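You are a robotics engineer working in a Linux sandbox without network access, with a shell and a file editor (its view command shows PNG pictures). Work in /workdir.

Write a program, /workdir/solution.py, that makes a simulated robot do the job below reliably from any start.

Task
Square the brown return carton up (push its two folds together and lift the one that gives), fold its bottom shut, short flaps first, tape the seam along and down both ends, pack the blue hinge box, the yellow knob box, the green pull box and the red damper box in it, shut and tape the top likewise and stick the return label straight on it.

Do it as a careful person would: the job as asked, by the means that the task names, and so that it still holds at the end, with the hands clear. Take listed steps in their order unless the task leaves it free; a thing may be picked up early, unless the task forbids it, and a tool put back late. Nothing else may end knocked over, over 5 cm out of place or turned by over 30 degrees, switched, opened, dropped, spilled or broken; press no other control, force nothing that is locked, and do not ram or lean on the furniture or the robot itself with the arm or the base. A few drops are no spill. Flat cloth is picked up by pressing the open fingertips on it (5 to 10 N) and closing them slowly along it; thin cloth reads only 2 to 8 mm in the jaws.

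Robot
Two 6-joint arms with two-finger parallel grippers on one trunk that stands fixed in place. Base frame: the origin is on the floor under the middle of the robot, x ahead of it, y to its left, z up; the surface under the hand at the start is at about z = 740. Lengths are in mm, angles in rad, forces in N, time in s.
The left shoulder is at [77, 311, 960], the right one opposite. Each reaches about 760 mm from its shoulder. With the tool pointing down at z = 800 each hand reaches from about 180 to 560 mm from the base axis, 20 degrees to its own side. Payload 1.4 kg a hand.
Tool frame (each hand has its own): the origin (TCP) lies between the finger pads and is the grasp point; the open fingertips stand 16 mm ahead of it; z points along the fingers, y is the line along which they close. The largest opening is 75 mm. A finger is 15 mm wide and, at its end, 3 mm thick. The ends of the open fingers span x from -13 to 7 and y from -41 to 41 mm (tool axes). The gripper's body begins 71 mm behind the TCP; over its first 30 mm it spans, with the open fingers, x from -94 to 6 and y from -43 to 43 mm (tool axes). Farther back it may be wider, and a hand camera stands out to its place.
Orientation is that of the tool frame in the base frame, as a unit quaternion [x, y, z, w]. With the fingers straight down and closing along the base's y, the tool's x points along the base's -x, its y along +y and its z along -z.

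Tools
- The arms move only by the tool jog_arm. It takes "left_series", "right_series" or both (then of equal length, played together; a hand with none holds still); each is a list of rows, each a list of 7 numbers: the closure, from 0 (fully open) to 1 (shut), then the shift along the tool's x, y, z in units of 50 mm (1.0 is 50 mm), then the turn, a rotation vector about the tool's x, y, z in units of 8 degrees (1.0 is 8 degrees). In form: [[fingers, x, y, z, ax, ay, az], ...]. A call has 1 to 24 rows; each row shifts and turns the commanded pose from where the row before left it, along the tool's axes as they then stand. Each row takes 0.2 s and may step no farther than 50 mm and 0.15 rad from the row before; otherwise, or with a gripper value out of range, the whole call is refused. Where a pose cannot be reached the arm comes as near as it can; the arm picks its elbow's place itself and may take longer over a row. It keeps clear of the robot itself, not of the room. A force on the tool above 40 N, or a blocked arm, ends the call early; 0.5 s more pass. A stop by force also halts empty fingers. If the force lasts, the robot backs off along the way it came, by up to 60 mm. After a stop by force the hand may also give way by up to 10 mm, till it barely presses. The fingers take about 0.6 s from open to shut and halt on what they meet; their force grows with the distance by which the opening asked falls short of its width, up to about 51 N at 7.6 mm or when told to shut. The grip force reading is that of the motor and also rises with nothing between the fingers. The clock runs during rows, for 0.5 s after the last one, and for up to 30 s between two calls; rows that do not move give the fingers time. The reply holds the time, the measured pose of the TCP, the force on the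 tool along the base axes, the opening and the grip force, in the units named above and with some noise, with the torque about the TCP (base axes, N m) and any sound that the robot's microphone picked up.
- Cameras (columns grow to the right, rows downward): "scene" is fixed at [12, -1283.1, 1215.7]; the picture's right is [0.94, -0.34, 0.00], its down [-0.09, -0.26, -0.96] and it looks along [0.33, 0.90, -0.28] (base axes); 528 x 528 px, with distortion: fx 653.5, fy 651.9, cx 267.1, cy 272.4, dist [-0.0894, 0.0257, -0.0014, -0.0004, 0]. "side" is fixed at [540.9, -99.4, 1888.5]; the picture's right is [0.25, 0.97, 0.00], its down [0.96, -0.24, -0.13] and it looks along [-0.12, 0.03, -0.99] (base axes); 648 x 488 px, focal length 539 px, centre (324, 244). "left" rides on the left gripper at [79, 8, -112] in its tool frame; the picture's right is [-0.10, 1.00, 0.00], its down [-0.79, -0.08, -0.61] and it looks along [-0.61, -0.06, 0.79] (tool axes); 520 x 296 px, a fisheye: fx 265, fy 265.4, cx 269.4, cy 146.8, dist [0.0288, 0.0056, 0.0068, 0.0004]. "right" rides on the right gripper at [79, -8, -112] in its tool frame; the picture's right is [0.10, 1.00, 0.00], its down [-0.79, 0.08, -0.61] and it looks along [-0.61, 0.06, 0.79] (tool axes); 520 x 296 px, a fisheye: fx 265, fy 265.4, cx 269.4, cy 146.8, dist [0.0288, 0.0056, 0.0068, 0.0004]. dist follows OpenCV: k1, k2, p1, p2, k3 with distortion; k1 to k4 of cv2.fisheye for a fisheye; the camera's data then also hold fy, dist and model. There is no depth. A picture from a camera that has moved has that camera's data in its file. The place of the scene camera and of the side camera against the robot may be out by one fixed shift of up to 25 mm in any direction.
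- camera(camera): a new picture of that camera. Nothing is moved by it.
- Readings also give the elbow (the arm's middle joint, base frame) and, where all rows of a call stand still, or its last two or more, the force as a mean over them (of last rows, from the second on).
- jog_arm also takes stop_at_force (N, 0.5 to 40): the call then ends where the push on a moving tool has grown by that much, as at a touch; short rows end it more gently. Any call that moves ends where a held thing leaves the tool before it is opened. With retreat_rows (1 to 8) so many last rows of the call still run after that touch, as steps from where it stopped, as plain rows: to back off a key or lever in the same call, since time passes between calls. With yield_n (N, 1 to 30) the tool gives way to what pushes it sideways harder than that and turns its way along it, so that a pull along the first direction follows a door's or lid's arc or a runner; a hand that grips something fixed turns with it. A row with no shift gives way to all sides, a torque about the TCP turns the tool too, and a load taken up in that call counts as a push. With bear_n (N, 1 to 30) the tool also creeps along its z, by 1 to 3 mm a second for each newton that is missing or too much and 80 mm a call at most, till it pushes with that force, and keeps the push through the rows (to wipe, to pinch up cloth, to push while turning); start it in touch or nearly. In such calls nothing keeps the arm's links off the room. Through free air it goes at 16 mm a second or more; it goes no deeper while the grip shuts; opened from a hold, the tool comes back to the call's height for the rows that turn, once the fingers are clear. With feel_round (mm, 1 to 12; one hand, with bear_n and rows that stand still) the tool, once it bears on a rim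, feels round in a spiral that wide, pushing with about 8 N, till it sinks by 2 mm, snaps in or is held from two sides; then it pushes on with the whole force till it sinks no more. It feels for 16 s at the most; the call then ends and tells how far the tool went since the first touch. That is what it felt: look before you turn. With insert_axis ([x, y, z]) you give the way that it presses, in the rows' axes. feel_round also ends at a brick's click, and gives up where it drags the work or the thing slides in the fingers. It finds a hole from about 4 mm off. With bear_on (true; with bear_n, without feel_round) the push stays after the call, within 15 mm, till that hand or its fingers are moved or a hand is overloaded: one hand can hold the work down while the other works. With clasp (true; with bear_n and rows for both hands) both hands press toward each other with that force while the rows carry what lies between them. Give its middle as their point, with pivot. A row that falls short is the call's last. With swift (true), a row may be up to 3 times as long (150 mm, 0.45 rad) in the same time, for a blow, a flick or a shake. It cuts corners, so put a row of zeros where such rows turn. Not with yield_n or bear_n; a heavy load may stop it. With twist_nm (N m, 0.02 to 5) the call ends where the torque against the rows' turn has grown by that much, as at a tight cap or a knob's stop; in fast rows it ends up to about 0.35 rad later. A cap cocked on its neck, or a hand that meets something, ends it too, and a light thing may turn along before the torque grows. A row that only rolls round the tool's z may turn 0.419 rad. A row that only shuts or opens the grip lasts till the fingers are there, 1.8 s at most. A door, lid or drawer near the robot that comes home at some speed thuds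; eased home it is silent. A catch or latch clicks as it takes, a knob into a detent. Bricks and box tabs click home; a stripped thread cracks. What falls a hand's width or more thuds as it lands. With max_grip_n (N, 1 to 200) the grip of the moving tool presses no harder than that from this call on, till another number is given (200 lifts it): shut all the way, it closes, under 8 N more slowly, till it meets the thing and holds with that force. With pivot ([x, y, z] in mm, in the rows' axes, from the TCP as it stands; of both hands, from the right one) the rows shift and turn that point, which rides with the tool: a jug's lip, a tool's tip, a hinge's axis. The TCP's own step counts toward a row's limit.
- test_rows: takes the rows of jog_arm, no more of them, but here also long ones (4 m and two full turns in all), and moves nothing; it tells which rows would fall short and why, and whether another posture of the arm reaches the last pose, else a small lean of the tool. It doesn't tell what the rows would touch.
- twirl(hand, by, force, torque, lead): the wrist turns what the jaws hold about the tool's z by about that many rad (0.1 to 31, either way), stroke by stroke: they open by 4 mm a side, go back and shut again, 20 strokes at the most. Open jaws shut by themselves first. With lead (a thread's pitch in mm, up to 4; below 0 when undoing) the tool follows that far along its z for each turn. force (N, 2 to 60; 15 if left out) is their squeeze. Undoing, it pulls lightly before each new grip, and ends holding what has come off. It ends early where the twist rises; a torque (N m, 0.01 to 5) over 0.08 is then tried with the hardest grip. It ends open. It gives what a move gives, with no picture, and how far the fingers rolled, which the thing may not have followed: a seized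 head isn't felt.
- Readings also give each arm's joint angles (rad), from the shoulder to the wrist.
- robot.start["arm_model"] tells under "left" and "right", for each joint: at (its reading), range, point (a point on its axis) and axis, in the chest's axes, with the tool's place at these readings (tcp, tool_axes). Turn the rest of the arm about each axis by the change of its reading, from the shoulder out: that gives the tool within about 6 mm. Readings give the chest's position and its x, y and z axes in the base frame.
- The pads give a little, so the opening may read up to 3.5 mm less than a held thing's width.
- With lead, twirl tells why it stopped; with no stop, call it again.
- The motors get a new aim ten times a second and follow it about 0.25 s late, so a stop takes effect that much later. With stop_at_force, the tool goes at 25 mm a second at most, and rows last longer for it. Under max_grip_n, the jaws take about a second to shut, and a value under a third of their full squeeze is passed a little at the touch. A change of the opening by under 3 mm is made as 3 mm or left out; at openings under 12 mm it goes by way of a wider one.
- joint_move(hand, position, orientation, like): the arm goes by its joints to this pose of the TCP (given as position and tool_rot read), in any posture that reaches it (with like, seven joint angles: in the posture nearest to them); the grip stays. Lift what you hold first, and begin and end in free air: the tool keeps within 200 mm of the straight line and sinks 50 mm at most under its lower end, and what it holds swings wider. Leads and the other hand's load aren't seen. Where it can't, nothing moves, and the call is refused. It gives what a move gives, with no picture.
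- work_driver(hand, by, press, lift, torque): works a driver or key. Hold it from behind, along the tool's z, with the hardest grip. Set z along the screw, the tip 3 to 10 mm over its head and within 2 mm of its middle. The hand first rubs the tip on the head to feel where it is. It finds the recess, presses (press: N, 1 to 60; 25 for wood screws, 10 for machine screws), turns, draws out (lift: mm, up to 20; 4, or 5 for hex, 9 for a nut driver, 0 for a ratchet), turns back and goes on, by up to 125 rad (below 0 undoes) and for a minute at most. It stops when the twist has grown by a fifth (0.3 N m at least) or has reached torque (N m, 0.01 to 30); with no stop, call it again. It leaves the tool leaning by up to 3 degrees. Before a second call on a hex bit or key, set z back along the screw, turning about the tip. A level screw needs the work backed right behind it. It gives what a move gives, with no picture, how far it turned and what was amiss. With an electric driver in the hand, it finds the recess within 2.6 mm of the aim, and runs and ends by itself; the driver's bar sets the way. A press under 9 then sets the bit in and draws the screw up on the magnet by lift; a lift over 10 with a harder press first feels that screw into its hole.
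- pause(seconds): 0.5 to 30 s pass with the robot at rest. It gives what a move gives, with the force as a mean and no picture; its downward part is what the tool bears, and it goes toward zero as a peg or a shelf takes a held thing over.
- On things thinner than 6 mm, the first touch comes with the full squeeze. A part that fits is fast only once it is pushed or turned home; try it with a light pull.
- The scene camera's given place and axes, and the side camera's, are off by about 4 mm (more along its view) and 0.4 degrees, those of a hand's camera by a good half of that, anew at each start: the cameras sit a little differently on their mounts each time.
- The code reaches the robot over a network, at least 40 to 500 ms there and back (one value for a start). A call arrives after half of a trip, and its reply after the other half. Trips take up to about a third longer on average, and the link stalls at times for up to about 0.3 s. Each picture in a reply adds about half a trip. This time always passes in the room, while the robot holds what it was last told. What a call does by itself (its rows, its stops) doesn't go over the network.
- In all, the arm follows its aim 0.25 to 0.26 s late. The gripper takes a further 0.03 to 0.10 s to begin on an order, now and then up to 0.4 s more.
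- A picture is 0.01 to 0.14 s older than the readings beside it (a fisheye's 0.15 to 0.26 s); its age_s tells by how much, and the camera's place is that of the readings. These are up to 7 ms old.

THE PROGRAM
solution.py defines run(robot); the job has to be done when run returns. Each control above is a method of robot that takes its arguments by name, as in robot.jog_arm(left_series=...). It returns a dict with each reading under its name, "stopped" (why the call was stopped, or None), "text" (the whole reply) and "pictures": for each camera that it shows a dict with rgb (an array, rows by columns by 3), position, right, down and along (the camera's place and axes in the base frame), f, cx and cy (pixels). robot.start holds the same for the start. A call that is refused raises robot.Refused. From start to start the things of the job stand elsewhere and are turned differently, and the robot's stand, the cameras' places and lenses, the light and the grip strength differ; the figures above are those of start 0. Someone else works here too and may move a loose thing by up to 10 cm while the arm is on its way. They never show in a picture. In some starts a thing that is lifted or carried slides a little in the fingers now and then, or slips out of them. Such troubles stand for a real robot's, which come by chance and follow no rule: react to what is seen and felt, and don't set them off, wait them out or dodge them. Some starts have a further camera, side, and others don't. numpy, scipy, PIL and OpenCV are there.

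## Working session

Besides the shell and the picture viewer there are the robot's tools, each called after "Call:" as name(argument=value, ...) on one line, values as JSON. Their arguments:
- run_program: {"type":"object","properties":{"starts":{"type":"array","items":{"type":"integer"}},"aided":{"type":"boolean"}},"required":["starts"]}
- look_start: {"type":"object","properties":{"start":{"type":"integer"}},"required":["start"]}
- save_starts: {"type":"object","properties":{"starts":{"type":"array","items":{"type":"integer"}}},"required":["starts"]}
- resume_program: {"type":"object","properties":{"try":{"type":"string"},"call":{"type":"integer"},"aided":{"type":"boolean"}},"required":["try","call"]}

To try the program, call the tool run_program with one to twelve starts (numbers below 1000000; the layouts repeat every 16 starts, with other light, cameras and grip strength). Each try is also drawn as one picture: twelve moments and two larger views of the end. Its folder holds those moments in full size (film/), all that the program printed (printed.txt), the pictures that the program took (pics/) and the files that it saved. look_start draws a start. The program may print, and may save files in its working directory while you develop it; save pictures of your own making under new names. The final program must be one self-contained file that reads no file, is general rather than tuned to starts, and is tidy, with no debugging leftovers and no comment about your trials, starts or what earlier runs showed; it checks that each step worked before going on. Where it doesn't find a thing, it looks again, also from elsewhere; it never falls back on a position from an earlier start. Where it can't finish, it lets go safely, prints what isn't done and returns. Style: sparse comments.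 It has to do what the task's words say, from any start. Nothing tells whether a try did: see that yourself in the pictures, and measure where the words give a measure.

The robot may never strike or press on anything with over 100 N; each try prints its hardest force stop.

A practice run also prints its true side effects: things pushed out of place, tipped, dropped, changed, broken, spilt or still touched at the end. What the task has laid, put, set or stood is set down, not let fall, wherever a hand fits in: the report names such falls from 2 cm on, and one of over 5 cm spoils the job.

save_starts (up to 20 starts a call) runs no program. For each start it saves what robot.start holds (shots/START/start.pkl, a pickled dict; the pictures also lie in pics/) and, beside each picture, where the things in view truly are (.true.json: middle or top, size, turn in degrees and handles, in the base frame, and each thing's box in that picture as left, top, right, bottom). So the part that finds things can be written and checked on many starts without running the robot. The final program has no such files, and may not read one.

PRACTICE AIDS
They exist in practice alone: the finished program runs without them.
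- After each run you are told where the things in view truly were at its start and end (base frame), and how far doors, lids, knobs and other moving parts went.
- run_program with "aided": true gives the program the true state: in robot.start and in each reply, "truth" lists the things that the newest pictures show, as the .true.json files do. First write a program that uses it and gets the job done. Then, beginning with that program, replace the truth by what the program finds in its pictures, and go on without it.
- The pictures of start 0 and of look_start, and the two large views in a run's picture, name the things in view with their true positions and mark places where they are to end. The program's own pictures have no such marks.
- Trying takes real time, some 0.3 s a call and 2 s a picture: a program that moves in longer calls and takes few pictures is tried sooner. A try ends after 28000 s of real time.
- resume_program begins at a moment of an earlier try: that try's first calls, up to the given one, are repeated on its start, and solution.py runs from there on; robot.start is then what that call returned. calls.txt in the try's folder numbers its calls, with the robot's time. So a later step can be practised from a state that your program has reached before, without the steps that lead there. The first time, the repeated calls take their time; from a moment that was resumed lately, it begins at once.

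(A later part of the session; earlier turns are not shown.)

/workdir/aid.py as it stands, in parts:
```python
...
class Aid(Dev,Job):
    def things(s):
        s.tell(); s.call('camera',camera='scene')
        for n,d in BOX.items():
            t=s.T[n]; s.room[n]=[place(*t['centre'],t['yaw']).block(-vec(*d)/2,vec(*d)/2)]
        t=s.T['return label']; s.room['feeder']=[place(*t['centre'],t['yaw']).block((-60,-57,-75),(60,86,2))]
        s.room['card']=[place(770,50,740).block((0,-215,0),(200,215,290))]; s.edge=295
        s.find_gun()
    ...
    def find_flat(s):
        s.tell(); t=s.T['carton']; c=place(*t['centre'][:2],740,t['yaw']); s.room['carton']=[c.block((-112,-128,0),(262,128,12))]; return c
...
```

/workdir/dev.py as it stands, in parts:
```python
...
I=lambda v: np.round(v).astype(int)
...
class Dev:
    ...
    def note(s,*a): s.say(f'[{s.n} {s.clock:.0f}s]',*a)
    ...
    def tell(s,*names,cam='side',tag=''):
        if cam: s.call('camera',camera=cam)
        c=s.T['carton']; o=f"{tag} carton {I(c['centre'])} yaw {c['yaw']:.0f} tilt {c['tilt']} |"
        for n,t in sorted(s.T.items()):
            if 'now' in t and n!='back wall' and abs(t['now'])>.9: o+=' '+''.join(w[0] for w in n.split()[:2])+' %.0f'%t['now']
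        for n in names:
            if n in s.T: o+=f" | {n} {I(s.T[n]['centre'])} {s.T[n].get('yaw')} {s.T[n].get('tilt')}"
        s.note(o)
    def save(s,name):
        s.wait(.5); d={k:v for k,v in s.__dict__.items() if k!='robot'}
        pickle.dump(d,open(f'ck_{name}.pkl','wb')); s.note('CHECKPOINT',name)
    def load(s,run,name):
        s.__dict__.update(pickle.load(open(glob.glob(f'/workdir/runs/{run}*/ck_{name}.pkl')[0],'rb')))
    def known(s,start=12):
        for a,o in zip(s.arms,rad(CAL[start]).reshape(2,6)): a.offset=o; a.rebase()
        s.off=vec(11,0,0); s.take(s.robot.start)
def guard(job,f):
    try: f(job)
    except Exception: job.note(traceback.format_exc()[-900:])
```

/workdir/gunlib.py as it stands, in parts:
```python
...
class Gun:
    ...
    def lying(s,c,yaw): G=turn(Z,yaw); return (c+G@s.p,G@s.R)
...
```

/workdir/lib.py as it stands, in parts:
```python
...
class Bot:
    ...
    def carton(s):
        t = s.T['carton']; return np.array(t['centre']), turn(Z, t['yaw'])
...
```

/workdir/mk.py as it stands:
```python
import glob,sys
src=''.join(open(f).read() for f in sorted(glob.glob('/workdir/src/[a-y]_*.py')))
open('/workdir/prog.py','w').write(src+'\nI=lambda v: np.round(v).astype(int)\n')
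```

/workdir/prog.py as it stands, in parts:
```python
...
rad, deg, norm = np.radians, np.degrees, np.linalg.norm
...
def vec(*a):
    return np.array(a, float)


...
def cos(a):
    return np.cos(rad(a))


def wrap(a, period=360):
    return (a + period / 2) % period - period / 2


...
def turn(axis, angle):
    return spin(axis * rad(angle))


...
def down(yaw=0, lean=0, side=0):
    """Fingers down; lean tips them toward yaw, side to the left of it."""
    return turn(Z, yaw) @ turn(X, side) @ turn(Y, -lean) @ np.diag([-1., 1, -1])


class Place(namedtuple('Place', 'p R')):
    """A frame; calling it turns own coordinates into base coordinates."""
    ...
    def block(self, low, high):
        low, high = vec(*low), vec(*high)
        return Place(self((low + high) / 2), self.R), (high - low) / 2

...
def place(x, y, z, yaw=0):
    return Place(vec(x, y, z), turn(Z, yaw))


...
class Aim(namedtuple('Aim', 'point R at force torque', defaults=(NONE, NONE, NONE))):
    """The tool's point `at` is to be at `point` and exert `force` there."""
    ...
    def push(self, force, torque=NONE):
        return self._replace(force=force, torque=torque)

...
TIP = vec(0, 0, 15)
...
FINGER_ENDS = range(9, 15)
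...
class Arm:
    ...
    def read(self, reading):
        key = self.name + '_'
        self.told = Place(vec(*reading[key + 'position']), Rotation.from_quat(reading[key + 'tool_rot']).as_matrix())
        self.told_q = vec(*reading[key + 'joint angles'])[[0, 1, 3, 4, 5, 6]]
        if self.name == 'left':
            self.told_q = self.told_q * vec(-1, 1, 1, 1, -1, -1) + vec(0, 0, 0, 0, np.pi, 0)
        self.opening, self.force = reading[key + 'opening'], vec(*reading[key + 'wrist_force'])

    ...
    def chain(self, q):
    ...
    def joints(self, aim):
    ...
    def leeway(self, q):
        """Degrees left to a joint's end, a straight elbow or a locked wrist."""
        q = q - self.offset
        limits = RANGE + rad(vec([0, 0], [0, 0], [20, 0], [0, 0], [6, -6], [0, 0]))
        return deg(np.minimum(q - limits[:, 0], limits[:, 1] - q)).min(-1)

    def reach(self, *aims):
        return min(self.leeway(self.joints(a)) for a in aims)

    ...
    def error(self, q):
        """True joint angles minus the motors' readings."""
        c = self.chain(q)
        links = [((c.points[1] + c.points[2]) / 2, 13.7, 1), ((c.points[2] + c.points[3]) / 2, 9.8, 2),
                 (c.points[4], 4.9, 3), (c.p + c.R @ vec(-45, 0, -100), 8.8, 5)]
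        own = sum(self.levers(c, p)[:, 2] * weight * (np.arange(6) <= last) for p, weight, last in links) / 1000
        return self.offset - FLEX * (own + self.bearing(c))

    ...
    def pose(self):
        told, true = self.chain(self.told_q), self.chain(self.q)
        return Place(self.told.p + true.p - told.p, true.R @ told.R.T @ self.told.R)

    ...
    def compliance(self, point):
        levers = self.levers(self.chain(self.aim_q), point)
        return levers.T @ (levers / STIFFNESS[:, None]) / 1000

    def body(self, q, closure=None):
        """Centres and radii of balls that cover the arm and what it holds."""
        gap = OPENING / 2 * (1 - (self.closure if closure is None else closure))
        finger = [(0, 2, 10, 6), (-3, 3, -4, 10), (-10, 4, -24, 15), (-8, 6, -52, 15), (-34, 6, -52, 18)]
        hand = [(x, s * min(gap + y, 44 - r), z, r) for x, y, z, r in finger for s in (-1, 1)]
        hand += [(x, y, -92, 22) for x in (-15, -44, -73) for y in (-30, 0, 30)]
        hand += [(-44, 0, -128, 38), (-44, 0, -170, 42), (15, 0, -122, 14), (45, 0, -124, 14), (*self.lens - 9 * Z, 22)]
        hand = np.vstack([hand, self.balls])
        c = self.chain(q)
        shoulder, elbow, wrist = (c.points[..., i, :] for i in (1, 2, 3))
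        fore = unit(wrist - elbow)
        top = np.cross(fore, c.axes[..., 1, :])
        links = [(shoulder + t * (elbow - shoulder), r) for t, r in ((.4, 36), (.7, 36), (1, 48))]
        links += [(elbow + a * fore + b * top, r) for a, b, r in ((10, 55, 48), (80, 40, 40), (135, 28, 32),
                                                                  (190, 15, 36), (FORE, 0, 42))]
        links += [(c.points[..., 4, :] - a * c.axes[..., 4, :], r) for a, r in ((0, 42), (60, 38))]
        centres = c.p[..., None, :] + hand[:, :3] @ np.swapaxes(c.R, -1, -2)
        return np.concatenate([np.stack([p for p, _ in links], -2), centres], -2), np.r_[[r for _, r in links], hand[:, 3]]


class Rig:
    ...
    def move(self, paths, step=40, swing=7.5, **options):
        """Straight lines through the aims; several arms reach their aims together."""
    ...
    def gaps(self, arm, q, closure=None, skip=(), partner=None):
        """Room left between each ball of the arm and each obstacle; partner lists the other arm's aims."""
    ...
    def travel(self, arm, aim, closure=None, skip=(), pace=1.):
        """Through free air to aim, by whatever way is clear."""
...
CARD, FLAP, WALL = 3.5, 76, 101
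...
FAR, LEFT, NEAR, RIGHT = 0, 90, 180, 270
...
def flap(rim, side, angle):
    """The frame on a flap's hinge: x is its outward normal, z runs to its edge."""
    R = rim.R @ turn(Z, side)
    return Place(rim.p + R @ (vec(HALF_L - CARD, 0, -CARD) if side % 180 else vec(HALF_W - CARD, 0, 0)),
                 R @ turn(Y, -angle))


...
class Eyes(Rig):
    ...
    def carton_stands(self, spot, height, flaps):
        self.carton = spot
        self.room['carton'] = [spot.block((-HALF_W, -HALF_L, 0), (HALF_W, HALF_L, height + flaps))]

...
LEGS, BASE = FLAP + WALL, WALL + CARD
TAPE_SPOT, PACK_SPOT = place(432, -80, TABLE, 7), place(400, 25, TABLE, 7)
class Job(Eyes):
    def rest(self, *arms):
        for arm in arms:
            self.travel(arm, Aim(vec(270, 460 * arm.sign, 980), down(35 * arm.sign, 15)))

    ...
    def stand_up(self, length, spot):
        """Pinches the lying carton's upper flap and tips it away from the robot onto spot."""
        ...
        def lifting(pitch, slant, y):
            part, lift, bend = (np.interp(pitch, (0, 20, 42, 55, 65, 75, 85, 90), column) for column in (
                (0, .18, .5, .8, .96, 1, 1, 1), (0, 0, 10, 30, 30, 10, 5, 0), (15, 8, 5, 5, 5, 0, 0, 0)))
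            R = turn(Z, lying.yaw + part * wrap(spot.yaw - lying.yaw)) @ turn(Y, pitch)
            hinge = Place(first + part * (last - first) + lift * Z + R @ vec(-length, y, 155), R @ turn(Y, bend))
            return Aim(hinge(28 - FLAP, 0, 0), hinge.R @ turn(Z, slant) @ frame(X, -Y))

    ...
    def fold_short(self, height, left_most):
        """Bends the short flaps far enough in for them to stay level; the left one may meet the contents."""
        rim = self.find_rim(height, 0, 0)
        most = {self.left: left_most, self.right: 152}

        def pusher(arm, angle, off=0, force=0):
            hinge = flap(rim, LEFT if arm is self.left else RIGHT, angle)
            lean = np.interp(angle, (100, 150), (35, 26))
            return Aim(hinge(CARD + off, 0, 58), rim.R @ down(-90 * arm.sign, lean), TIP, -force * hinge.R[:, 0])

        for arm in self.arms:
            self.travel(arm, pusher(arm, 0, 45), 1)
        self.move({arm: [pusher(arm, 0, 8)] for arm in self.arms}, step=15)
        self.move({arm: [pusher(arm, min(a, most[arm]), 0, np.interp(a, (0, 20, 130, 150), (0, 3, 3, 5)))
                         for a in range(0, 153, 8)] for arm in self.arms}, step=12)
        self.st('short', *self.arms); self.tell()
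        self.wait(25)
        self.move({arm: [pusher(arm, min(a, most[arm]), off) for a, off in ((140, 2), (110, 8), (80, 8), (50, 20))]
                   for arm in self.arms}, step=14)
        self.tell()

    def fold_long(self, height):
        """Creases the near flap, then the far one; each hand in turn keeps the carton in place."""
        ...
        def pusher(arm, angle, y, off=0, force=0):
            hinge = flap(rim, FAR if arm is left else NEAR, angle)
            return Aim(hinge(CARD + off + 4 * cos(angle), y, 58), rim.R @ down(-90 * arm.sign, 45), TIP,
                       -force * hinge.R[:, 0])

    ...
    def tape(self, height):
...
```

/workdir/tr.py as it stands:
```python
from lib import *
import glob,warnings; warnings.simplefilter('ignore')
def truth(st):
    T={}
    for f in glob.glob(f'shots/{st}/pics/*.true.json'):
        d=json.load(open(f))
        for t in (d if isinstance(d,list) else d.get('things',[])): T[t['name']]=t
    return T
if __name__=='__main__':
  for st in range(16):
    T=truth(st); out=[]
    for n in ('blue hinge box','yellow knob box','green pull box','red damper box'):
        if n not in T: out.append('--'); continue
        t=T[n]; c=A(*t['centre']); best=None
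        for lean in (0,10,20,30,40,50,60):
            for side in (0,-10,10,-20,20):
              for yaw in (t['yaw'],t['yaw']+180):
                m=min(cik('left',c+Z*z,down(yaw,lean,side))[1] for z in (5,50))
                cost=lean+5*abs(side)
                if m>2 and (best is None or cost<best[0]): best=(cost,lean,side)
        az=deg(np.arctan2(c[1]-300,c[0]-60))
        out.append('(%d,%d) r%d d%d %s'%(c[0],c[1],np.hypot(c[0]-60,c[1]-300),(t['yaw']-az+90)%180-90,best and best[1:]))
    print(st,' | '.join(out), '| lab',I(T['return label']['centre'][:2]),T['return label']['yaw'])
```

Call:
resume_program(try="062_start12", call=26, aided=true)

```text
start 12: the program ran to its end; ended at 179 s after 44 calls; force stops 0; side effects: return carton right bottom is still touched; picture: runs/063_start12/film.png
truly, at the start (base frame, mm): brown return carton middle [430.0, 133.0, 742.0], turned -94.0 degrees; blue hinge box middle [457.0, 318.0, 759.0], turned 5.0 degrees; brown return carton inside top [386.0, 137.0, 818.0], turned -94.0 degrees; yellow knob box middle [555.0, 435.0, 759.0], turned 135.0 degrees; green pull box middle [685.0, 58.0, 755.0], turned -119.0 degrees; red damper box middle [673.0, 280.0, 754.0], turned -76.0 degrees; return label middle [547.0, -405.0, 815.0], turned -90.0 degrees; brown return carton back bottom flap middle [330.0, -9.0, 751.0], turned to 0.0 degrees (shut 90.0, open 0.0); brown return carton back wall middle [418.0, -16.0, 751.0], turned to 178.0 degrees (shut 90.0, open 0.0); brown return carton left bottom flap middle [348.0, 175.0, 748.0], turned to 0.0 degrees (shut 90.0, open 0.0); brown return carton left wall middle [433.0, 168.0, 748.0], turned to 2.0 degrees (shut 90.0, open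 0.0); brown return carton front bottom flap middle [341.0, 140.0, 742.0], turned to 0.0 degrees (shut 90.0, open 0.0); brown return carton back top flap middle [507.0, -23.0, 751.0], turned to 0.0 degrees (shut 90.0, open 0.0); brown return carton left top flap middle [517.0, 162.0, 748.0], turned to 0.0 degrees (shut 90.0, open 0.0); brown return carton front top flap middle [519.0, 126.0, 742.0], turned to 0.0 degrees (shut 90.0, open 0.0); red tape gun middle [545.0, -205.0, 769.0], turned 24.0 degrees
truly, at the end (base frame, mm): brown return carton middle [356.0, -59.0, 867.0], turned -49.0 degrees; blue hinge box middle [457.0, 318.0, 759.0], turned 5.0 degrees; brown return carton inside top [413.0, -9.0, 911.0], turned -49.0 degrees; yellow knob box middle [555.0, 435.0, 759.0], turned 135.0 degrees; green pull box middle [685.0, 58.0, 755.0], turned -119.0 degrees; red damper box middle [673.0, 280.0, 754.0], turned -76.0 degrees; return label middle [547.0, -405.0, 815.0], turned -90.0 degrees; brown return carton right bottom flap middle [503.0, -151.0, 952.0], turned to 2.5 degrees (shut 90.0, open 0.0); brown return carton left bottom flap middle [359.0, 13.0, 951.0], turned to 5.6 degrees (shut 90.0, open 0.0); brown return carton back bottom flap middle [508.0, -76.0, 955.0], turned to -1.5 degrees (shut 90.0, open 0.0); brown return carton front bottom flap middle [353.0, -61.0, 955.0], turned to -6.0 degrees (shut 90.0, open 0.0); brown return carton right wall middle [503.0, -153.0, 867.0], turned to 41.1 degrees (shut 90.0, open 0.0); brown return carton back wall middle [507.0, -77.0, 867.0], turned to 138.9 degrees (shut 90.0, open 0.0); brown return carton left wall middle [359.0, 17.0, 866.0], turned to 41.1 degrees (shut 90.0, open 0.0); brown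 return carton right top flap middle [503.0, -154.0, 782.0], turned to -1.2 degrees (shut 90.0, open 0.0); brown return carton back top flap middle [506.0, -77.0, 778.0], turned to 1.1 degrees (shut 90.0, open 0.0)
truly, parts that move: brown return carton back bottom flap turns from 90 (shut) to 0 (open) degrees: 0 at the start, -14.2 to 1.3 on the way, -1.5 at the end; brown return carton back wall turns from 90 (shut) to 0 (open) degrees: 178 at the start, 45 to 178 on the way, 138.9 at the end; brown return carton left bottom flap turns from 90 (shut) to 0 (open) degrees: 0 at the start, 0 to 16.1 on the way, 5.6 at the end; brown return carton left wall turns from 90 (shut) to 0 (open) degrees: 2 at the start, 2 to 135 on the way, 41.1 at the end; brown return carton front bottom flap turns from 90 (shut) to 0 (open) degrees: 0 at the start, -17 to 0 on the way, -6 at the end; brown return carton back top flap turns from 90 (shut) to 0 (open) degrees: 0 at the start, 0 to 3 on the way, 1.1 at the end; brown return carton left top flap turns from 90 (shut) to 0 (open) degrees: 0 at the start, 0 to 0 on the way, 0 at the end; brown return carton front top flap turns from 90 (shut) to 0 (open) degrees: 0 at the start, -2.6 to 0.4 on the way, -0.7 at the end
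```

```bash
cd /workdir; ./ll
```

```text
[29 76s] carton [426 133 742] yaw -95 tilt 0 | lw 93 rb 2 rw 93
[29 76s] park [380. -400. 769.] -80.0
[30 76s] carton [426 133 742] yaw -95 tilt 0 | lw 93 rb 2 rw 93
[35 85s] gun r [482 -248 762] miss [-1 1 0] [0 0 0] F [-1 0 1] o 22
[43 100s] carton [426 133 742] yaw -95 tilt 0 | lw 93 rb 2 rw 93 | red tape gun [385 -392 769] -80.0 0
[44 102s] CHECKPOINT parked
[45 102s] carton [426 133 742] yaw -95 tilt 0 | lw 93 rb 2 rw 93
[50 116s] pinched r [331 147 911] miss [-1 -2 -4] [0 0 0] F [0 -1 1] o 3
[55 128s] carton [339 -68 866] yaw -87 tilt 90 | bb 1 lw 84 rb 1 rw 84
[56 129s] CHECKPOINT stand
[57 129s] carton [339 -68 866] yaw -87 tilt 90 | bb 1 lw 84 rb 1 rw 84
[62 144s] short l [418 8 894] miss [-6 1 -30] [2 2 0] F [-2 1 13] o 0
[62 144s] short r [441 -147 899] miss [-21 -4 -35] [-4 5 2] F [0 0 19] o 0
[63 144s] carton [358 -29 866] yaw -52 tilt 90 | bb -14 fb -16 ft -3 lb 16 lw 20 rb 11 rt -1 rw 20
[66 174s] carton [338 -63 866] yaw -45 tilt 90 | bb -1 bt 3 fb -6 lb 6 lw 42 rb 2 rt -1 rw 42
[67 175s] CHECKPOINT short
[68 175s] carton [338 -64 866] yaw -45 tilt 90 | bb -1 bt 3 fb -6 lb 6 lw 42 rb 2 rt -1 rw 42
[70 179s] Traceback (most recent call last):
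 File "/workdir/dev.py", line 49, in guard
 try: f(job)
 ~^^^^^
 File "solution.py", line 8, in main
 b.fold_long(LEGS); b.save('long')
 ~~~~~~~~~~~^^^^^^
 File "/workdir/prog.py", line 647, in fold_long
 self.travel(right, pusher(right, 0, -25, 45))
 ~~~~~~~~~~~^^^^^^^^^^^^^^^^^^^^^^^^^^^^^^^^^^
 File "/workdir/prog.py", line 445, in travel
 raise Trouble(f'a place is out of the {arm.name} arm\'s reach')
prog.Trouble: a place is out of the right arm's reach
```

```bash
cd /workdir; cat > solution.py <<'E'
import sys; sys.path.insert(0,'/workdir')
from aid import *
def main(b):
    b.known(); L,R=b.arms; b.things(); b.rest(L); c=b.find_flat()
    # left holds the flat carton, right rubs on it
    a=Aim(c(-40,0,9),down(-30,20),TIP); b.travel(L,a.by(40*Z),1); b.go(L,a,a.push(-25*Z),step=8)
    for lean,side,at in ((0,0,(0,0,16)),(45,0,(7,0,16)),(25,0,(7,0,16)),(-12,0,(-8,0,16)),(-28,0,(-8,0,16)),(0,20,(0,-3,16)),(0,45,(0,-3,16)),(25,35,(7,-3,16))):
        a=Aim(c(200,-70,10),down(30,lean,side),vec(*at))
        try: b.travel(R,a.by(40*Z),1,skip=['gun'])
        except Trouble as e: b.note(lean,side,e); continue
        b.go(R,a,a.push(-8*Z),step=8); d=turn(Z,30)@X if side else turn(Z,30)@Y; p0=R.pose(a.at); out=[]
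        K=np.linalg.inv(R.compliance(a.point))
        for f in (1,2,3,4,6,8):
            b.go(R,a.push(-8*Z+f*d)); out.append((R.pose(a.at)-p0)@d)
            if out[-1]>14: break
        b.note(lean,side,'slide',np.array(out),'free mm/N',round(1/(d@K@d),1))
        b.go(R,a,a.by(40*Z),step=20)
    b.tell()
def run(robot): guard(Aid(robot),main)
E
```

```text
(no output)
```

Call:
resume_program(try="062_start12", call=1, aided=true)

```text
start 12: the program ran to its end; ended at 104 s after 72 calls; force stops 0; side effects: return carton left is still touched; picture: runs/064_start12/film.png
truly, at the start (base frame, mm): brown return carton middle [430.0, 133.0, 742.0], turned -94.0 degrees; blue hinge box middle [457.0, 318.0, 759.0], turned 5.0 degrees; brown return carton inside top [386.0, 137.0, 818.0], turned -94.0 degrees; yellow knob box middle [555.0, 435.0, 759.0], turned 135.0 degrees; green pull box middle [685.0, 58.0, 755.0], turned -119.0 degrees; red damper box middle [673.0, 280.0, 754.0], turned -76.0 degrees; return label middle [547.0, -405.0, 815.0], turned -90.0 degrees; brown return carton back bottom flap middle [330.0, -9.0, 751.0], turned to 0.0 degrees (shut 90.0, open 0.0); brown return carton back wall middle [418.0, -16.0, 751.0], turned to 178.0 degrees (shut 90.0, open 0.0); brown return carton left bottom flap middle [348.0, 175.0, 748.0], turned to 0.0 degrees (shut 90.0, open 0.0); brown return carton left wall middle [433.0, 168.0, 748.0], turned to 2.0 degrees (shut 90.0, open 0.0); brown return carton front bottom flap middle [341.0, 140.0, 742.0], turned to 0.0 degrees (shut 90.0, open 0.0); brown return carton back top flap middle [507.0, -23.0, 751.0], turned to 0.0 degrees (shut 90.0, open 0.0); brown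 return carton left top flap middle [517.0, 162.0, 748.0], turned to 0.0 degrees (shut 90.0, open 0.0); brown return carton front top flap middle [519.0, 126.0, 742.0], turned to 0.0 degrees (shut 90.0, open 0.0); red tape gun middle [545.0, -205.0, 769.0], turned 24.0 degrees
truly, at the end (base frame, mm): brown return carton middle [431.0, 134.0, 742.0], turned -94.0 degrees; blue hinge box middle [457.0, 318.0, 759.0], turned 5.0 degrees; brown return carton inside top [386.0, 138.0, 818.0], turned -94.0 degrees; yellow knob box middle [555.0, 435.0, 759.0], turned 135.0 degrees; green pull box middle [685.0, 58.0, 755.0], turned -119.0 degrees; red damper box middle [673.0, 280.0, 754.0], turned -76.0 degrees; return label middle [547.0, -405.0, 815.0], turned -90.0 degrees; brown return carton left wall middle [433.0, 169.0, 748.0], turned to 2.0 degrees (shut 90.0, open 0.0); brown return carton right bottom flap middle [332.0, -44.0, 744.0], turned to -0.1 degrees (shut 90.0, open 0.0); brown return carton back bottom flap middle [331.0, -8.0, 751.0], turned to 0.5 degrees (shut 90.0, open 0.0); brown return carton left bottom flap middle [349.0, 176.0, 748.0], turned to 0.0 degrees (shut 90.0, open 0.0); brown return carton right wall middle [417.0, -50.0, 744.0], turned to 2.0 degrees (shut 90.0, open 0.0); brown return carton left top flap middle [518.0, 163.0, 748.0], turned to 0.0 degrees (shut 90.0, open 0.0); brown return carton front bottom flap middle [342.0, 141.0, 742.0], turned to 0.0 degrees (shut 90.0, open 0.0); brown return carton back wall middle [420.0, -15.0, 751.0], turned to 178.0 degrees (shut 90.0, open 0.0); brown return carton front top flap middle [519.0, 128.0, 742.0], turned to 0.0 degrees (shut 90.0, open 0.0)
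truly, parts that move: brown return carton back bottom flap turns from 90 (shut) to 0 (open) degrees: 0 at the start, 0 to 0.5 on the way, 0.5 at the end; brown return carton back wall turns from 90 (shut) to 0 (open) degrees: 178 at the start, 178 to 178 on the way, 178 at the end; brown return carton left bottom flap turns from 90 (shut) to 0 (open) degrees: 0 at the start, 0 to 0 on the way, 0 at the end; brown return carton left wall turns from 90 (shut) to 0 (open) degrees: 2 at the start, 2 to 2 on the way, 2 at the end; brown return carton front bottom flap turns from 90 (shut) to 0 (open) degrees: 0 at the start, 0 to 0 on the way, 0 at the end; brown return carton back top flap turns from 90 (shut) to 0 (open) degrees: 0 at the start, 0 to 0 on the way, 0 at the end; brown return carton left top flap turns from 90 (shut) to 0 (open) degrees: 0 at the start, 0 to 0 on the way, 0 at the end; brown return carton front top flap turns from 90 (shut) to 0 (open) degrees: 0 at the start, 0 to 0 on the way, 0 at the end
```

```bash
cd /workdir; ./ll
```

```text
[1 0s] carton [419 133 742] yaw -94 tilt 0 | lw 2
[3 0s] carton [419 133 742] yaw -94 tilt 0 | lw 2
[5 4s] carton [419 133 742] yaw -94 tilt 0 | lw 2
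[15 22s] 0 0 slide [0.8 2.4 3.4 3.9 4.6 5.5] free mm/N 5.2
[24 36s] right hand out of reach,: row 1 (row 1: the arm would meet the robot's body; short by 11.0 mm and 0.052 rad)
[24 36s] 45 0 slide [1.1 1.5 2.2 2.4 3.1 3.2] free mm/N 5.3
[25 37s] right hand out of reach,: row 1 (row 1: the arm would meet the robot's body; short by 21.0 mm and 0.087 rad)
[34 49s] 25 0 slide [0.4 2.4 2.8 3.1 4.2 4.9] free mm/N 5.3
[43 62s] -12 0 slide [1.6 2.5 3.4 3.9 4.9 9. ] free mm/N 5.1
[44 65s] -28 0 a place is out of the right arm's reach
[52 75s] 0 20 slide [0.2 0.3 0.7 1.3 2.1 3.9] free mm/N 8.5
[61 88s] 0 45 slide [0.3 0.6 1. 1.3 1.7 25.5] free mm/N 6.2
[70 101s] 25 35 slide [0.4 1. 1.1 1.6 5.1 21.6] free mm/N 3.4
[72 104s] carton [420 134 742] yaw -94 tilt 0 | lw 2
```

```bash
cd /workdir
python3 - <<'E'
s=open('src/h_job.py').read()
s=s.replace("""            lean = np.interp(angle, (100, 150), (35, 26))
            return Aim(hinge(CARD + off, 0, 58), rim.R @ down(-90 * arm.sign, lean), TIP, -force * hinge.R[:, 0])
""","""            lean = np.interp(angle, (0, 100, 150), (50, 35, 26))
            roll = np.interp(angle, (25, 95), (-90, 0)) * arm.sign
            return Aim(hinge(CARD + off + 2 * cos(angle), 0, 60), rim.R @ down(-90 * arm.sign, lean) @ turn(Z, roll), TIP,
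                       -force * hinge.R[:, 0])
""")
s=s.replace("""        self.move({arm: [pusher(arm, min(a, most[arm]), off) for a, off in ((140, 2), (110, 8), (80, 8), (50, 20))]
                   for arm in self.arms}, step=14)
""","""        self.move({arm: [pusher(arm, min(a, most[arm]), off) for a, off in ((140, 2), (110, 8), (95, 12), (95, 60))]
                   for arm in self.arms}, step=14)
""")
i=s.index("            part, lift, bend = "); j=s.index("            return Aim(hinge(28 - FLAP")
s=s[:i]+"""            part, aside, lift, bend = (np.interp(pitch, (0, 20, 35, 45, 70, 80, 90), column) for column in (
                (0, .18, .4, .55, 1, 1, 1), (0, 0, 0, .1, 1, 1, 1), (0, 0, 20, 35, 35, 12, 0), (15, 8, 5, 5, 5, 0, 0)))
            R = turn(Z, lying.yaw + aside * wrap(spot.yaw - lying.yaw)) @ turn(Y, pitch)
            edge = first + lying.R @ ((last - first) @ lying.R * (part, aside, 0)) + lift * Z
            hinge = Place(edge + R @ vec(-length, y, 155), R @ turn(Y, bend))
"""+s[j:]
open('src/h_job.py','w').write(s)
E
python3 mk.py; python3 - <<'E'
from prog import *
for s in (1,-1): print((down(-90*s,50)@turn(Z,-90*s))[:,0].round(2))
E
cat > solution.py <<'E'
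import sys; sys.path.insert(0,'/workdir')
from aid import *
def main(b):
    b.load('063','parked'); L,R=b.arms
    b.stand_up(LEGS,place(412,-80,740,3)); b.tell(); b.save('stand')
    b.fold_short(LEGS,152); b.save('short')
    b.fold_long(LEGS); b.save('long')
    b.tape(LEGS); b.tell('red tape gun'); b.save('taped')
def run(robot): guard(Aid(robot),main)
E
```

```text
[-1. -0. -0.]
[-1.  0. -0.]
```

Call:
resume_program(try="063_start12", call=44, aided=true)

```text
start 12: the program ran to its end; ended at 135 s after 15 calls; force stops 0; side effects: none; picture: runs/065_start12/film.png
truly, at the start (base frame, mm): brown return carton middle [430.0, 133.0, 742.0], turned -94.0 degrees; blue hinge box middle [457.0, 318.0, 759.0], turned 5.0 degrees; brown return carton inside top [386.0, 137.0, 818.0], turned -94.0 degrees; yellow knob box middle [555.0, 435.0, 759.0], turned 135.0 degrees; green pull box middle [685.0, 58.0, 755.0], turned -119.0 degrees; red damper box middle [673.0, 280.0, 754.0], turned -76.0 degrees; return label middle [547.0, -405.0, 815.0], turned -90.0 degrees; brown return carton back bottom flap middle [330.0, -9.0, 751.0], turned to 0.0 degrees (shut 90.0, open 0.0); brown return carton back wall middle [418.0, -16.0, 751.0], turned to 178.0 degrees (shut 90.0, open 0.0); brown return carton left bottom flap middle [348.0, 175.0, 748.0], turned to 0.0 degrees (shut 90.0, open 0.0); brown return carton left wall middle [433.0, 168.0, 748.0], turned to 2.0 degrees (shut 90.0, open 0.0); brown return carton front bottom flap middle [341.0, 140.0, 742.0], turned to 0.0 degrees (shut 90.0, open 0.0); brown return carton back top flap middle [507.0, -23.0, 751.0], turned to 0.0 degrees (shut 90.0, open 0.0); brown return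 carton left top flap middle [517.0, 162.0, 748.0], turned to 0.0 degrees (shut 90.0, open 0.0); brown return carton front top flap middle [519.0, 126.0, 742.0], turned to 0.0 degrees (shut 90.0, open 0.0); red tape gun middle [545.0, -205.0, 769.0], turned 24.0 degrees
truly, at the end (base frame, mm): brown return carton middle [347.0, -86.0, 866.0], turned -87.0 degrees; blue hinge box middle [457.0, 318.0, 759.0], turned 5.0 degrees; brown return carton inside top [424.0, -82.0, 911.0], turned -87.0 degrees; yellow knob box middle [555.0, 435.0, 759.0], turned 135.0 degrees; green pull box middle [685.0, 58.0, 755.0], turned -119.0 degrees; red damper box middle [673.0, 280.0, 754.0], turned -76.0 degrees; return label middle [547.0, -405.0, 815.0], turned -90.0 degrees; brown return carton back bottom flap middle [500.0, -74.0, 955.0], turned to 1.4 degrees (shut 90.0, open 0.0); brown return carton left bottom flap middle [417.0, 32.0, 951.0], turned to 0.0 degrees (shut 90.0, open 0.0); brown return carton left wall middle [417.0, 32.0, 866.0], turned to 91.1 degrees (shut 90.0, open 0.0); brown return carton right bottom flap middle [430.0, -191.0, 951.0], turned to 1.4 degrees (shut 90.0, open 0.0); brown return carton back wall middle [501.0, -74.0, 866.0], turned to 88.9 degrees (shut 90.0, open 0.0); brown return carton front bottom flap middle [347.0, -86.0, 955.0], turned to -0.0 degrees (shut 90.0, open 0.0); brown return carton right wall middle [431.0, -192.0, 866.0], turned to 91.1 degrees (shut 90.0, open 0.0); brown return carton left top flap middle [417.0, 32.0, 782.0], turned to -0.0 degrees (shut 90.0, open 0.0); brown return carton back top flap middle [501.0, -74.0, 778.0], turned to 0.0 degrees (shut 90.0, open 0.0)
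truly, parts that move: brown return carton back bottom flap turns from 90 (shut) to 0 (open) degrees: 0 at the start, -9 to 1.9 on the way, 1.4 at the end; brown return carton back wall turns from 90 (shut) to 0 (open) degrees: 178 at the start, 87.4 to 178 on the way, 88.9 at the end; brown return carton left bottom flap turns from 90 (shut) to 0 (open) degrees: 0 at the start, 0 to 0 on the way, 0 at the end; brown return carton left wall turns from 90 (shut) to 0 (open) degrees: 2 at the start, 2 to 92.6 on the way, 91.1 at the end; brown return carton front bottom flap turns from 90 (shut) to 0 (open) degrees: 0 at the start, 0 to 0 on the way, -0 at the end; brown return carton back top flap turns from 90 (shut) to 0 (open) degrees: 0 at the start, 0 to 0 on the way, 0 at the end; brown return carton left top flap turns from 90 (shut) to 0 (open) degrees: 0 at the start, 0 to 0 on the way, -0 at the end; brown return carton front top flap turns from 90 (shut) to 0 (open) degrees: 0 at the start, 0 to 0.4 on the way, 0.4 at the end
```

```bash
cd /workdir; ./ll
```

```text
[45 102s] carton [426 133 742] yaw -95 tilt 0 | lw 93 rb 2 rw 93
[50 116s] pinched r [331 146 912] miss [-1 -1 -5] [0 0 0] F [0 -1 2] o 3
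[55 129s] carton [336 -86 866] yaw -87 tilt 90 | bb 1 lw 91 rb 1 rw 91
[56 131s] CHECKPOINT stand
[57 131s] carton [336 -86 866] yaw -87 tilt 90 | bb 1 lw 91 rb 1 rw 91
[59 135s] Traceback (most recent call last):
 File "/workdir/dev.py", line 49, in guard
 try: f(job)
 ~^^^^^
 File "solution.py", line 6, in main
 b.fold_short(LEGS,152); b.save('short')
 ~~~~~~~~~~~~^^^^^^^^^^
 File "/workdir/prog.py", line 624, in fold_short
 self.travel(arm, pusher(arm, 0, 45), 1)
 ~~~~~~~~~~~^^^^^^^^^^^^^^^^^^^^^^^^^^^^
 File "/workdir/prog.py", line 445, in travel
 raise Trouble(f'a place is out of the {arm.name} arm\'s reach')
prog.Trouble: a place is out of the right arm's reach
```

```bash
cd /workdir; cat > mock.py <<'E'
"""Kinematic stand-in: runs the job on believed places, reports reach and collision trouble."""
from dev import *
import tr,inspect
BOX={'blue hinge box':(100,55,38),'yellow knob box':(75,50,38),'green pull box':(125,40,30),'red damper box':(70,45,28)}
class Fake:
    class Refused(Exception): pass
    def __init__(s,st): s.start=pickle.load(open(f'/workdir/shots/{st}/start.pkl','rb'))
class Mock(Job):
    t=0; verbose=1
    def __init__(s,st):
        super().__init__(Fake(st)); s.T=tr.truth(st); s.bad=[]
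    def note(s,*a):
        if s.verbose>1: print('  ',*a)
    def st(s,*a,**k): pass
    tell=save=st
    def call(s,c,**a): s.t+=a.get('seconds',.3); return {}
    def play(s,paths,**o):
        n=max(map(len,paths.values())); s.t+=.2*n+.8*(n//24+1); worst={}
        for i in range(n):
            for arm,p in paths.items():
                a=arm.aim=p[min(i,len(p)-1)]; arm.aim_q=q=arm.joints(a); arm.told_q=q-arm.error(q); arm.told=Place(*arm.chain(arm.told_q)[:2]); arm.sent=arm.told
            for arm in paths:
                q=arm.aim_q; names=[k for k,b in s.room.items() for _ in b]+['shoulder','other']; g=s.gaps(arm,q); g[list(FINGER_ENDS)]+=8
                if len(arm.balls): g[-len(arm.balls):,names.index('table')]+=40
                vals={'reach':(arm.leeway(q)-1,I(deg(q)))}
                for k in set(names)-{'carton'}: c=g[:,[n_==k for n_ in names]]; vals[k]=(c.min()-(4 if k=='robot' else 0),c.min(1).argmin())
                for k,v in vals.items():
                    if v[0]<worst.get((arm.name,k),(0,))[0]: worst[arm.name,k]=v
        if worst:
            fr=[f for f in inspect.stack() if f.function not in ('play','move','go','follow','grip','settle','roll','press','travel')][0]
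            m=f'{fr.function}:{fr.lineno} '+' '.join(f'{a[0]}/{k} {v[0]:.0f} {v[1]}' for (a,k),v in worst.items())
            if m not in s.bad[-3:]: s.bad.append(m); s.verbose and print(m)
    def things(s):
        s.boxes={}
        for n,d in BOX.items():
            t=s.T[n]; s.boxes[n]=place(*t['centre'],t['yaw']); s.room[n]=[s.boxes[n].block(-vec(*d)/2,vec(*d)/2)]
        t=s.T['return label']; s.label=place(*t['centre'],t['yaw']); s.room['feeder']=[s.label.block((-60,-40,-75),(60,86,2))]
        s.room['card']=[place(700,50,740).block((0,-215,0),(200,215,290))]; s.edge=250
        t=s.T['red tape gun']; s.gun_lies(place(*t['centre'],t['yaw'])); t=s.T['brown return carton']; s.flat=place(*t['centre'][:2],740,t['yaw'])
    def gun_lies(s,g): s.gun=g; super().gun_lies(g)
    def find_gun(s): return s.gun
    def inside_table(s,P): return np.minimum(P[...,0]-s.edge,P[...,1]+640)
    def find_flat(s): s.room['carton']=[s.flat.block((-112,-128,0),(262,128,12))]; return s.flat
    def find_lying(s,l): return s.carton
    def find_rim(s,h,short,long): s.carton_stands(s.carton,h,76*cos(min(short,long))+4); return Place(s.carton(0,0,h),s.carton.R)
E
cat > t.py <<'E'
from mock import *
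b=Mock(12); b.things(); L,R=b.arms
for h in (LEGS,BASE):
 for spot in (TAPE_SPOT,place(415,-60,740,0),place(445,-95,740,12)):
  rim=Place(spot(0,0,h),spot.R); out=[]
  for fwd in (0,15,30):
    row=[]
    for arm in b.arms:
        def pusher(angle,off=0):
            hinge = flap(rim, LEFT if arm is L else RIGHT, angle)
            lean = np.interp(angle, (0, 100, 150), (50, 35, 26)); k=np.interp(angle, (25, 95), (1, 0))
            return Aim(hinge(CARD + off, 0, 60), rim.R @turn(Y,-fwd*k)@ down(-90 * arm.sign, lean) @ turn(Z, -90*k*arm.sign), TIP)
        row.append([int(arm.reach(pusher(*a))) for a in ((0,45),(0,),(40,),(70,),(100,),(152,),(95,60))])
    out.append(row)
  print(h,*out,sep='\n  ')
E
python3 t.py
```

```text
177
  [[35, 37, 44, 43, 45, 43, 31], [-15, -4, 6, 16, 26, 31, 12]]
  [[40, 44, 52, 49, 45, 43, 31], [5, 15, 24, 24, 26, 31, 12]]
  [[46, 51, 59, 55, 45, 43, 31], [24, 27, 37, 32, 26, 31, 12]]
177
  [[29, 34, 36, 37, 42, 41, 28], [6, 15, 23, 29, 37, 40, 23]]
  [[35, 38, 47, 44, 42, 41, 28], [23, 31, 38, 37, 37, 40, 23]]
  [[38, 42, 52, 51, 42, 41, 28], [27, 30, 41, 44, 37, 40, 23]]
177
  [[38, 41, 49, 45, 46, 44, 32], [-32, -28, -9, 5, 17, 24, 2]]
  [[45, 49, 57, 51, 46, 44, 32], [-14, 0, 11, 14, 17, 24, 2]]
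  [[53, 58, 65, 56, 46, 44, 32], [8, 21, 29, 23, 17, 24, 2]]
104.5
  [[35, 37, 46, 52, 57, 57, 47], [1, 10, 22, 31, 37, 36, 28]]
  [[40, 44, 52, 56, 57, 57, 47], [20, 30, 37, 40, 37, 36, 28]]
  [[46, 50, 59, 59, 57, 57, 47], [26, 27, 37, 43, 37, 36, 28]]
104.5
  [[32, 34, 42, 48, 53, 55, 44], [21, 30, 38, 44, 49, 48, 39]]
  [[35, 38, 47, 51, 53, 55, 44], [30, 31, 40, 45, 49, 48, 39]]
  [[38, 42, 52, 54, 53, 55, 44], [27, 30, 41, 47, 49, 48, 39]]
104.5
  [[38, 41, 49, 55, 60, 57, 49], [-25, -6, 8, 21, 28, 28, 19]]
  [[45, 49, 57, 59, 60, 57, 49], [4, 15, 27, 29, 28, 28, 19]]
  [[44, 49, 64, 63, 60, 57, 49], [23, 26, 34, 38, 28, 28, 19]]
```

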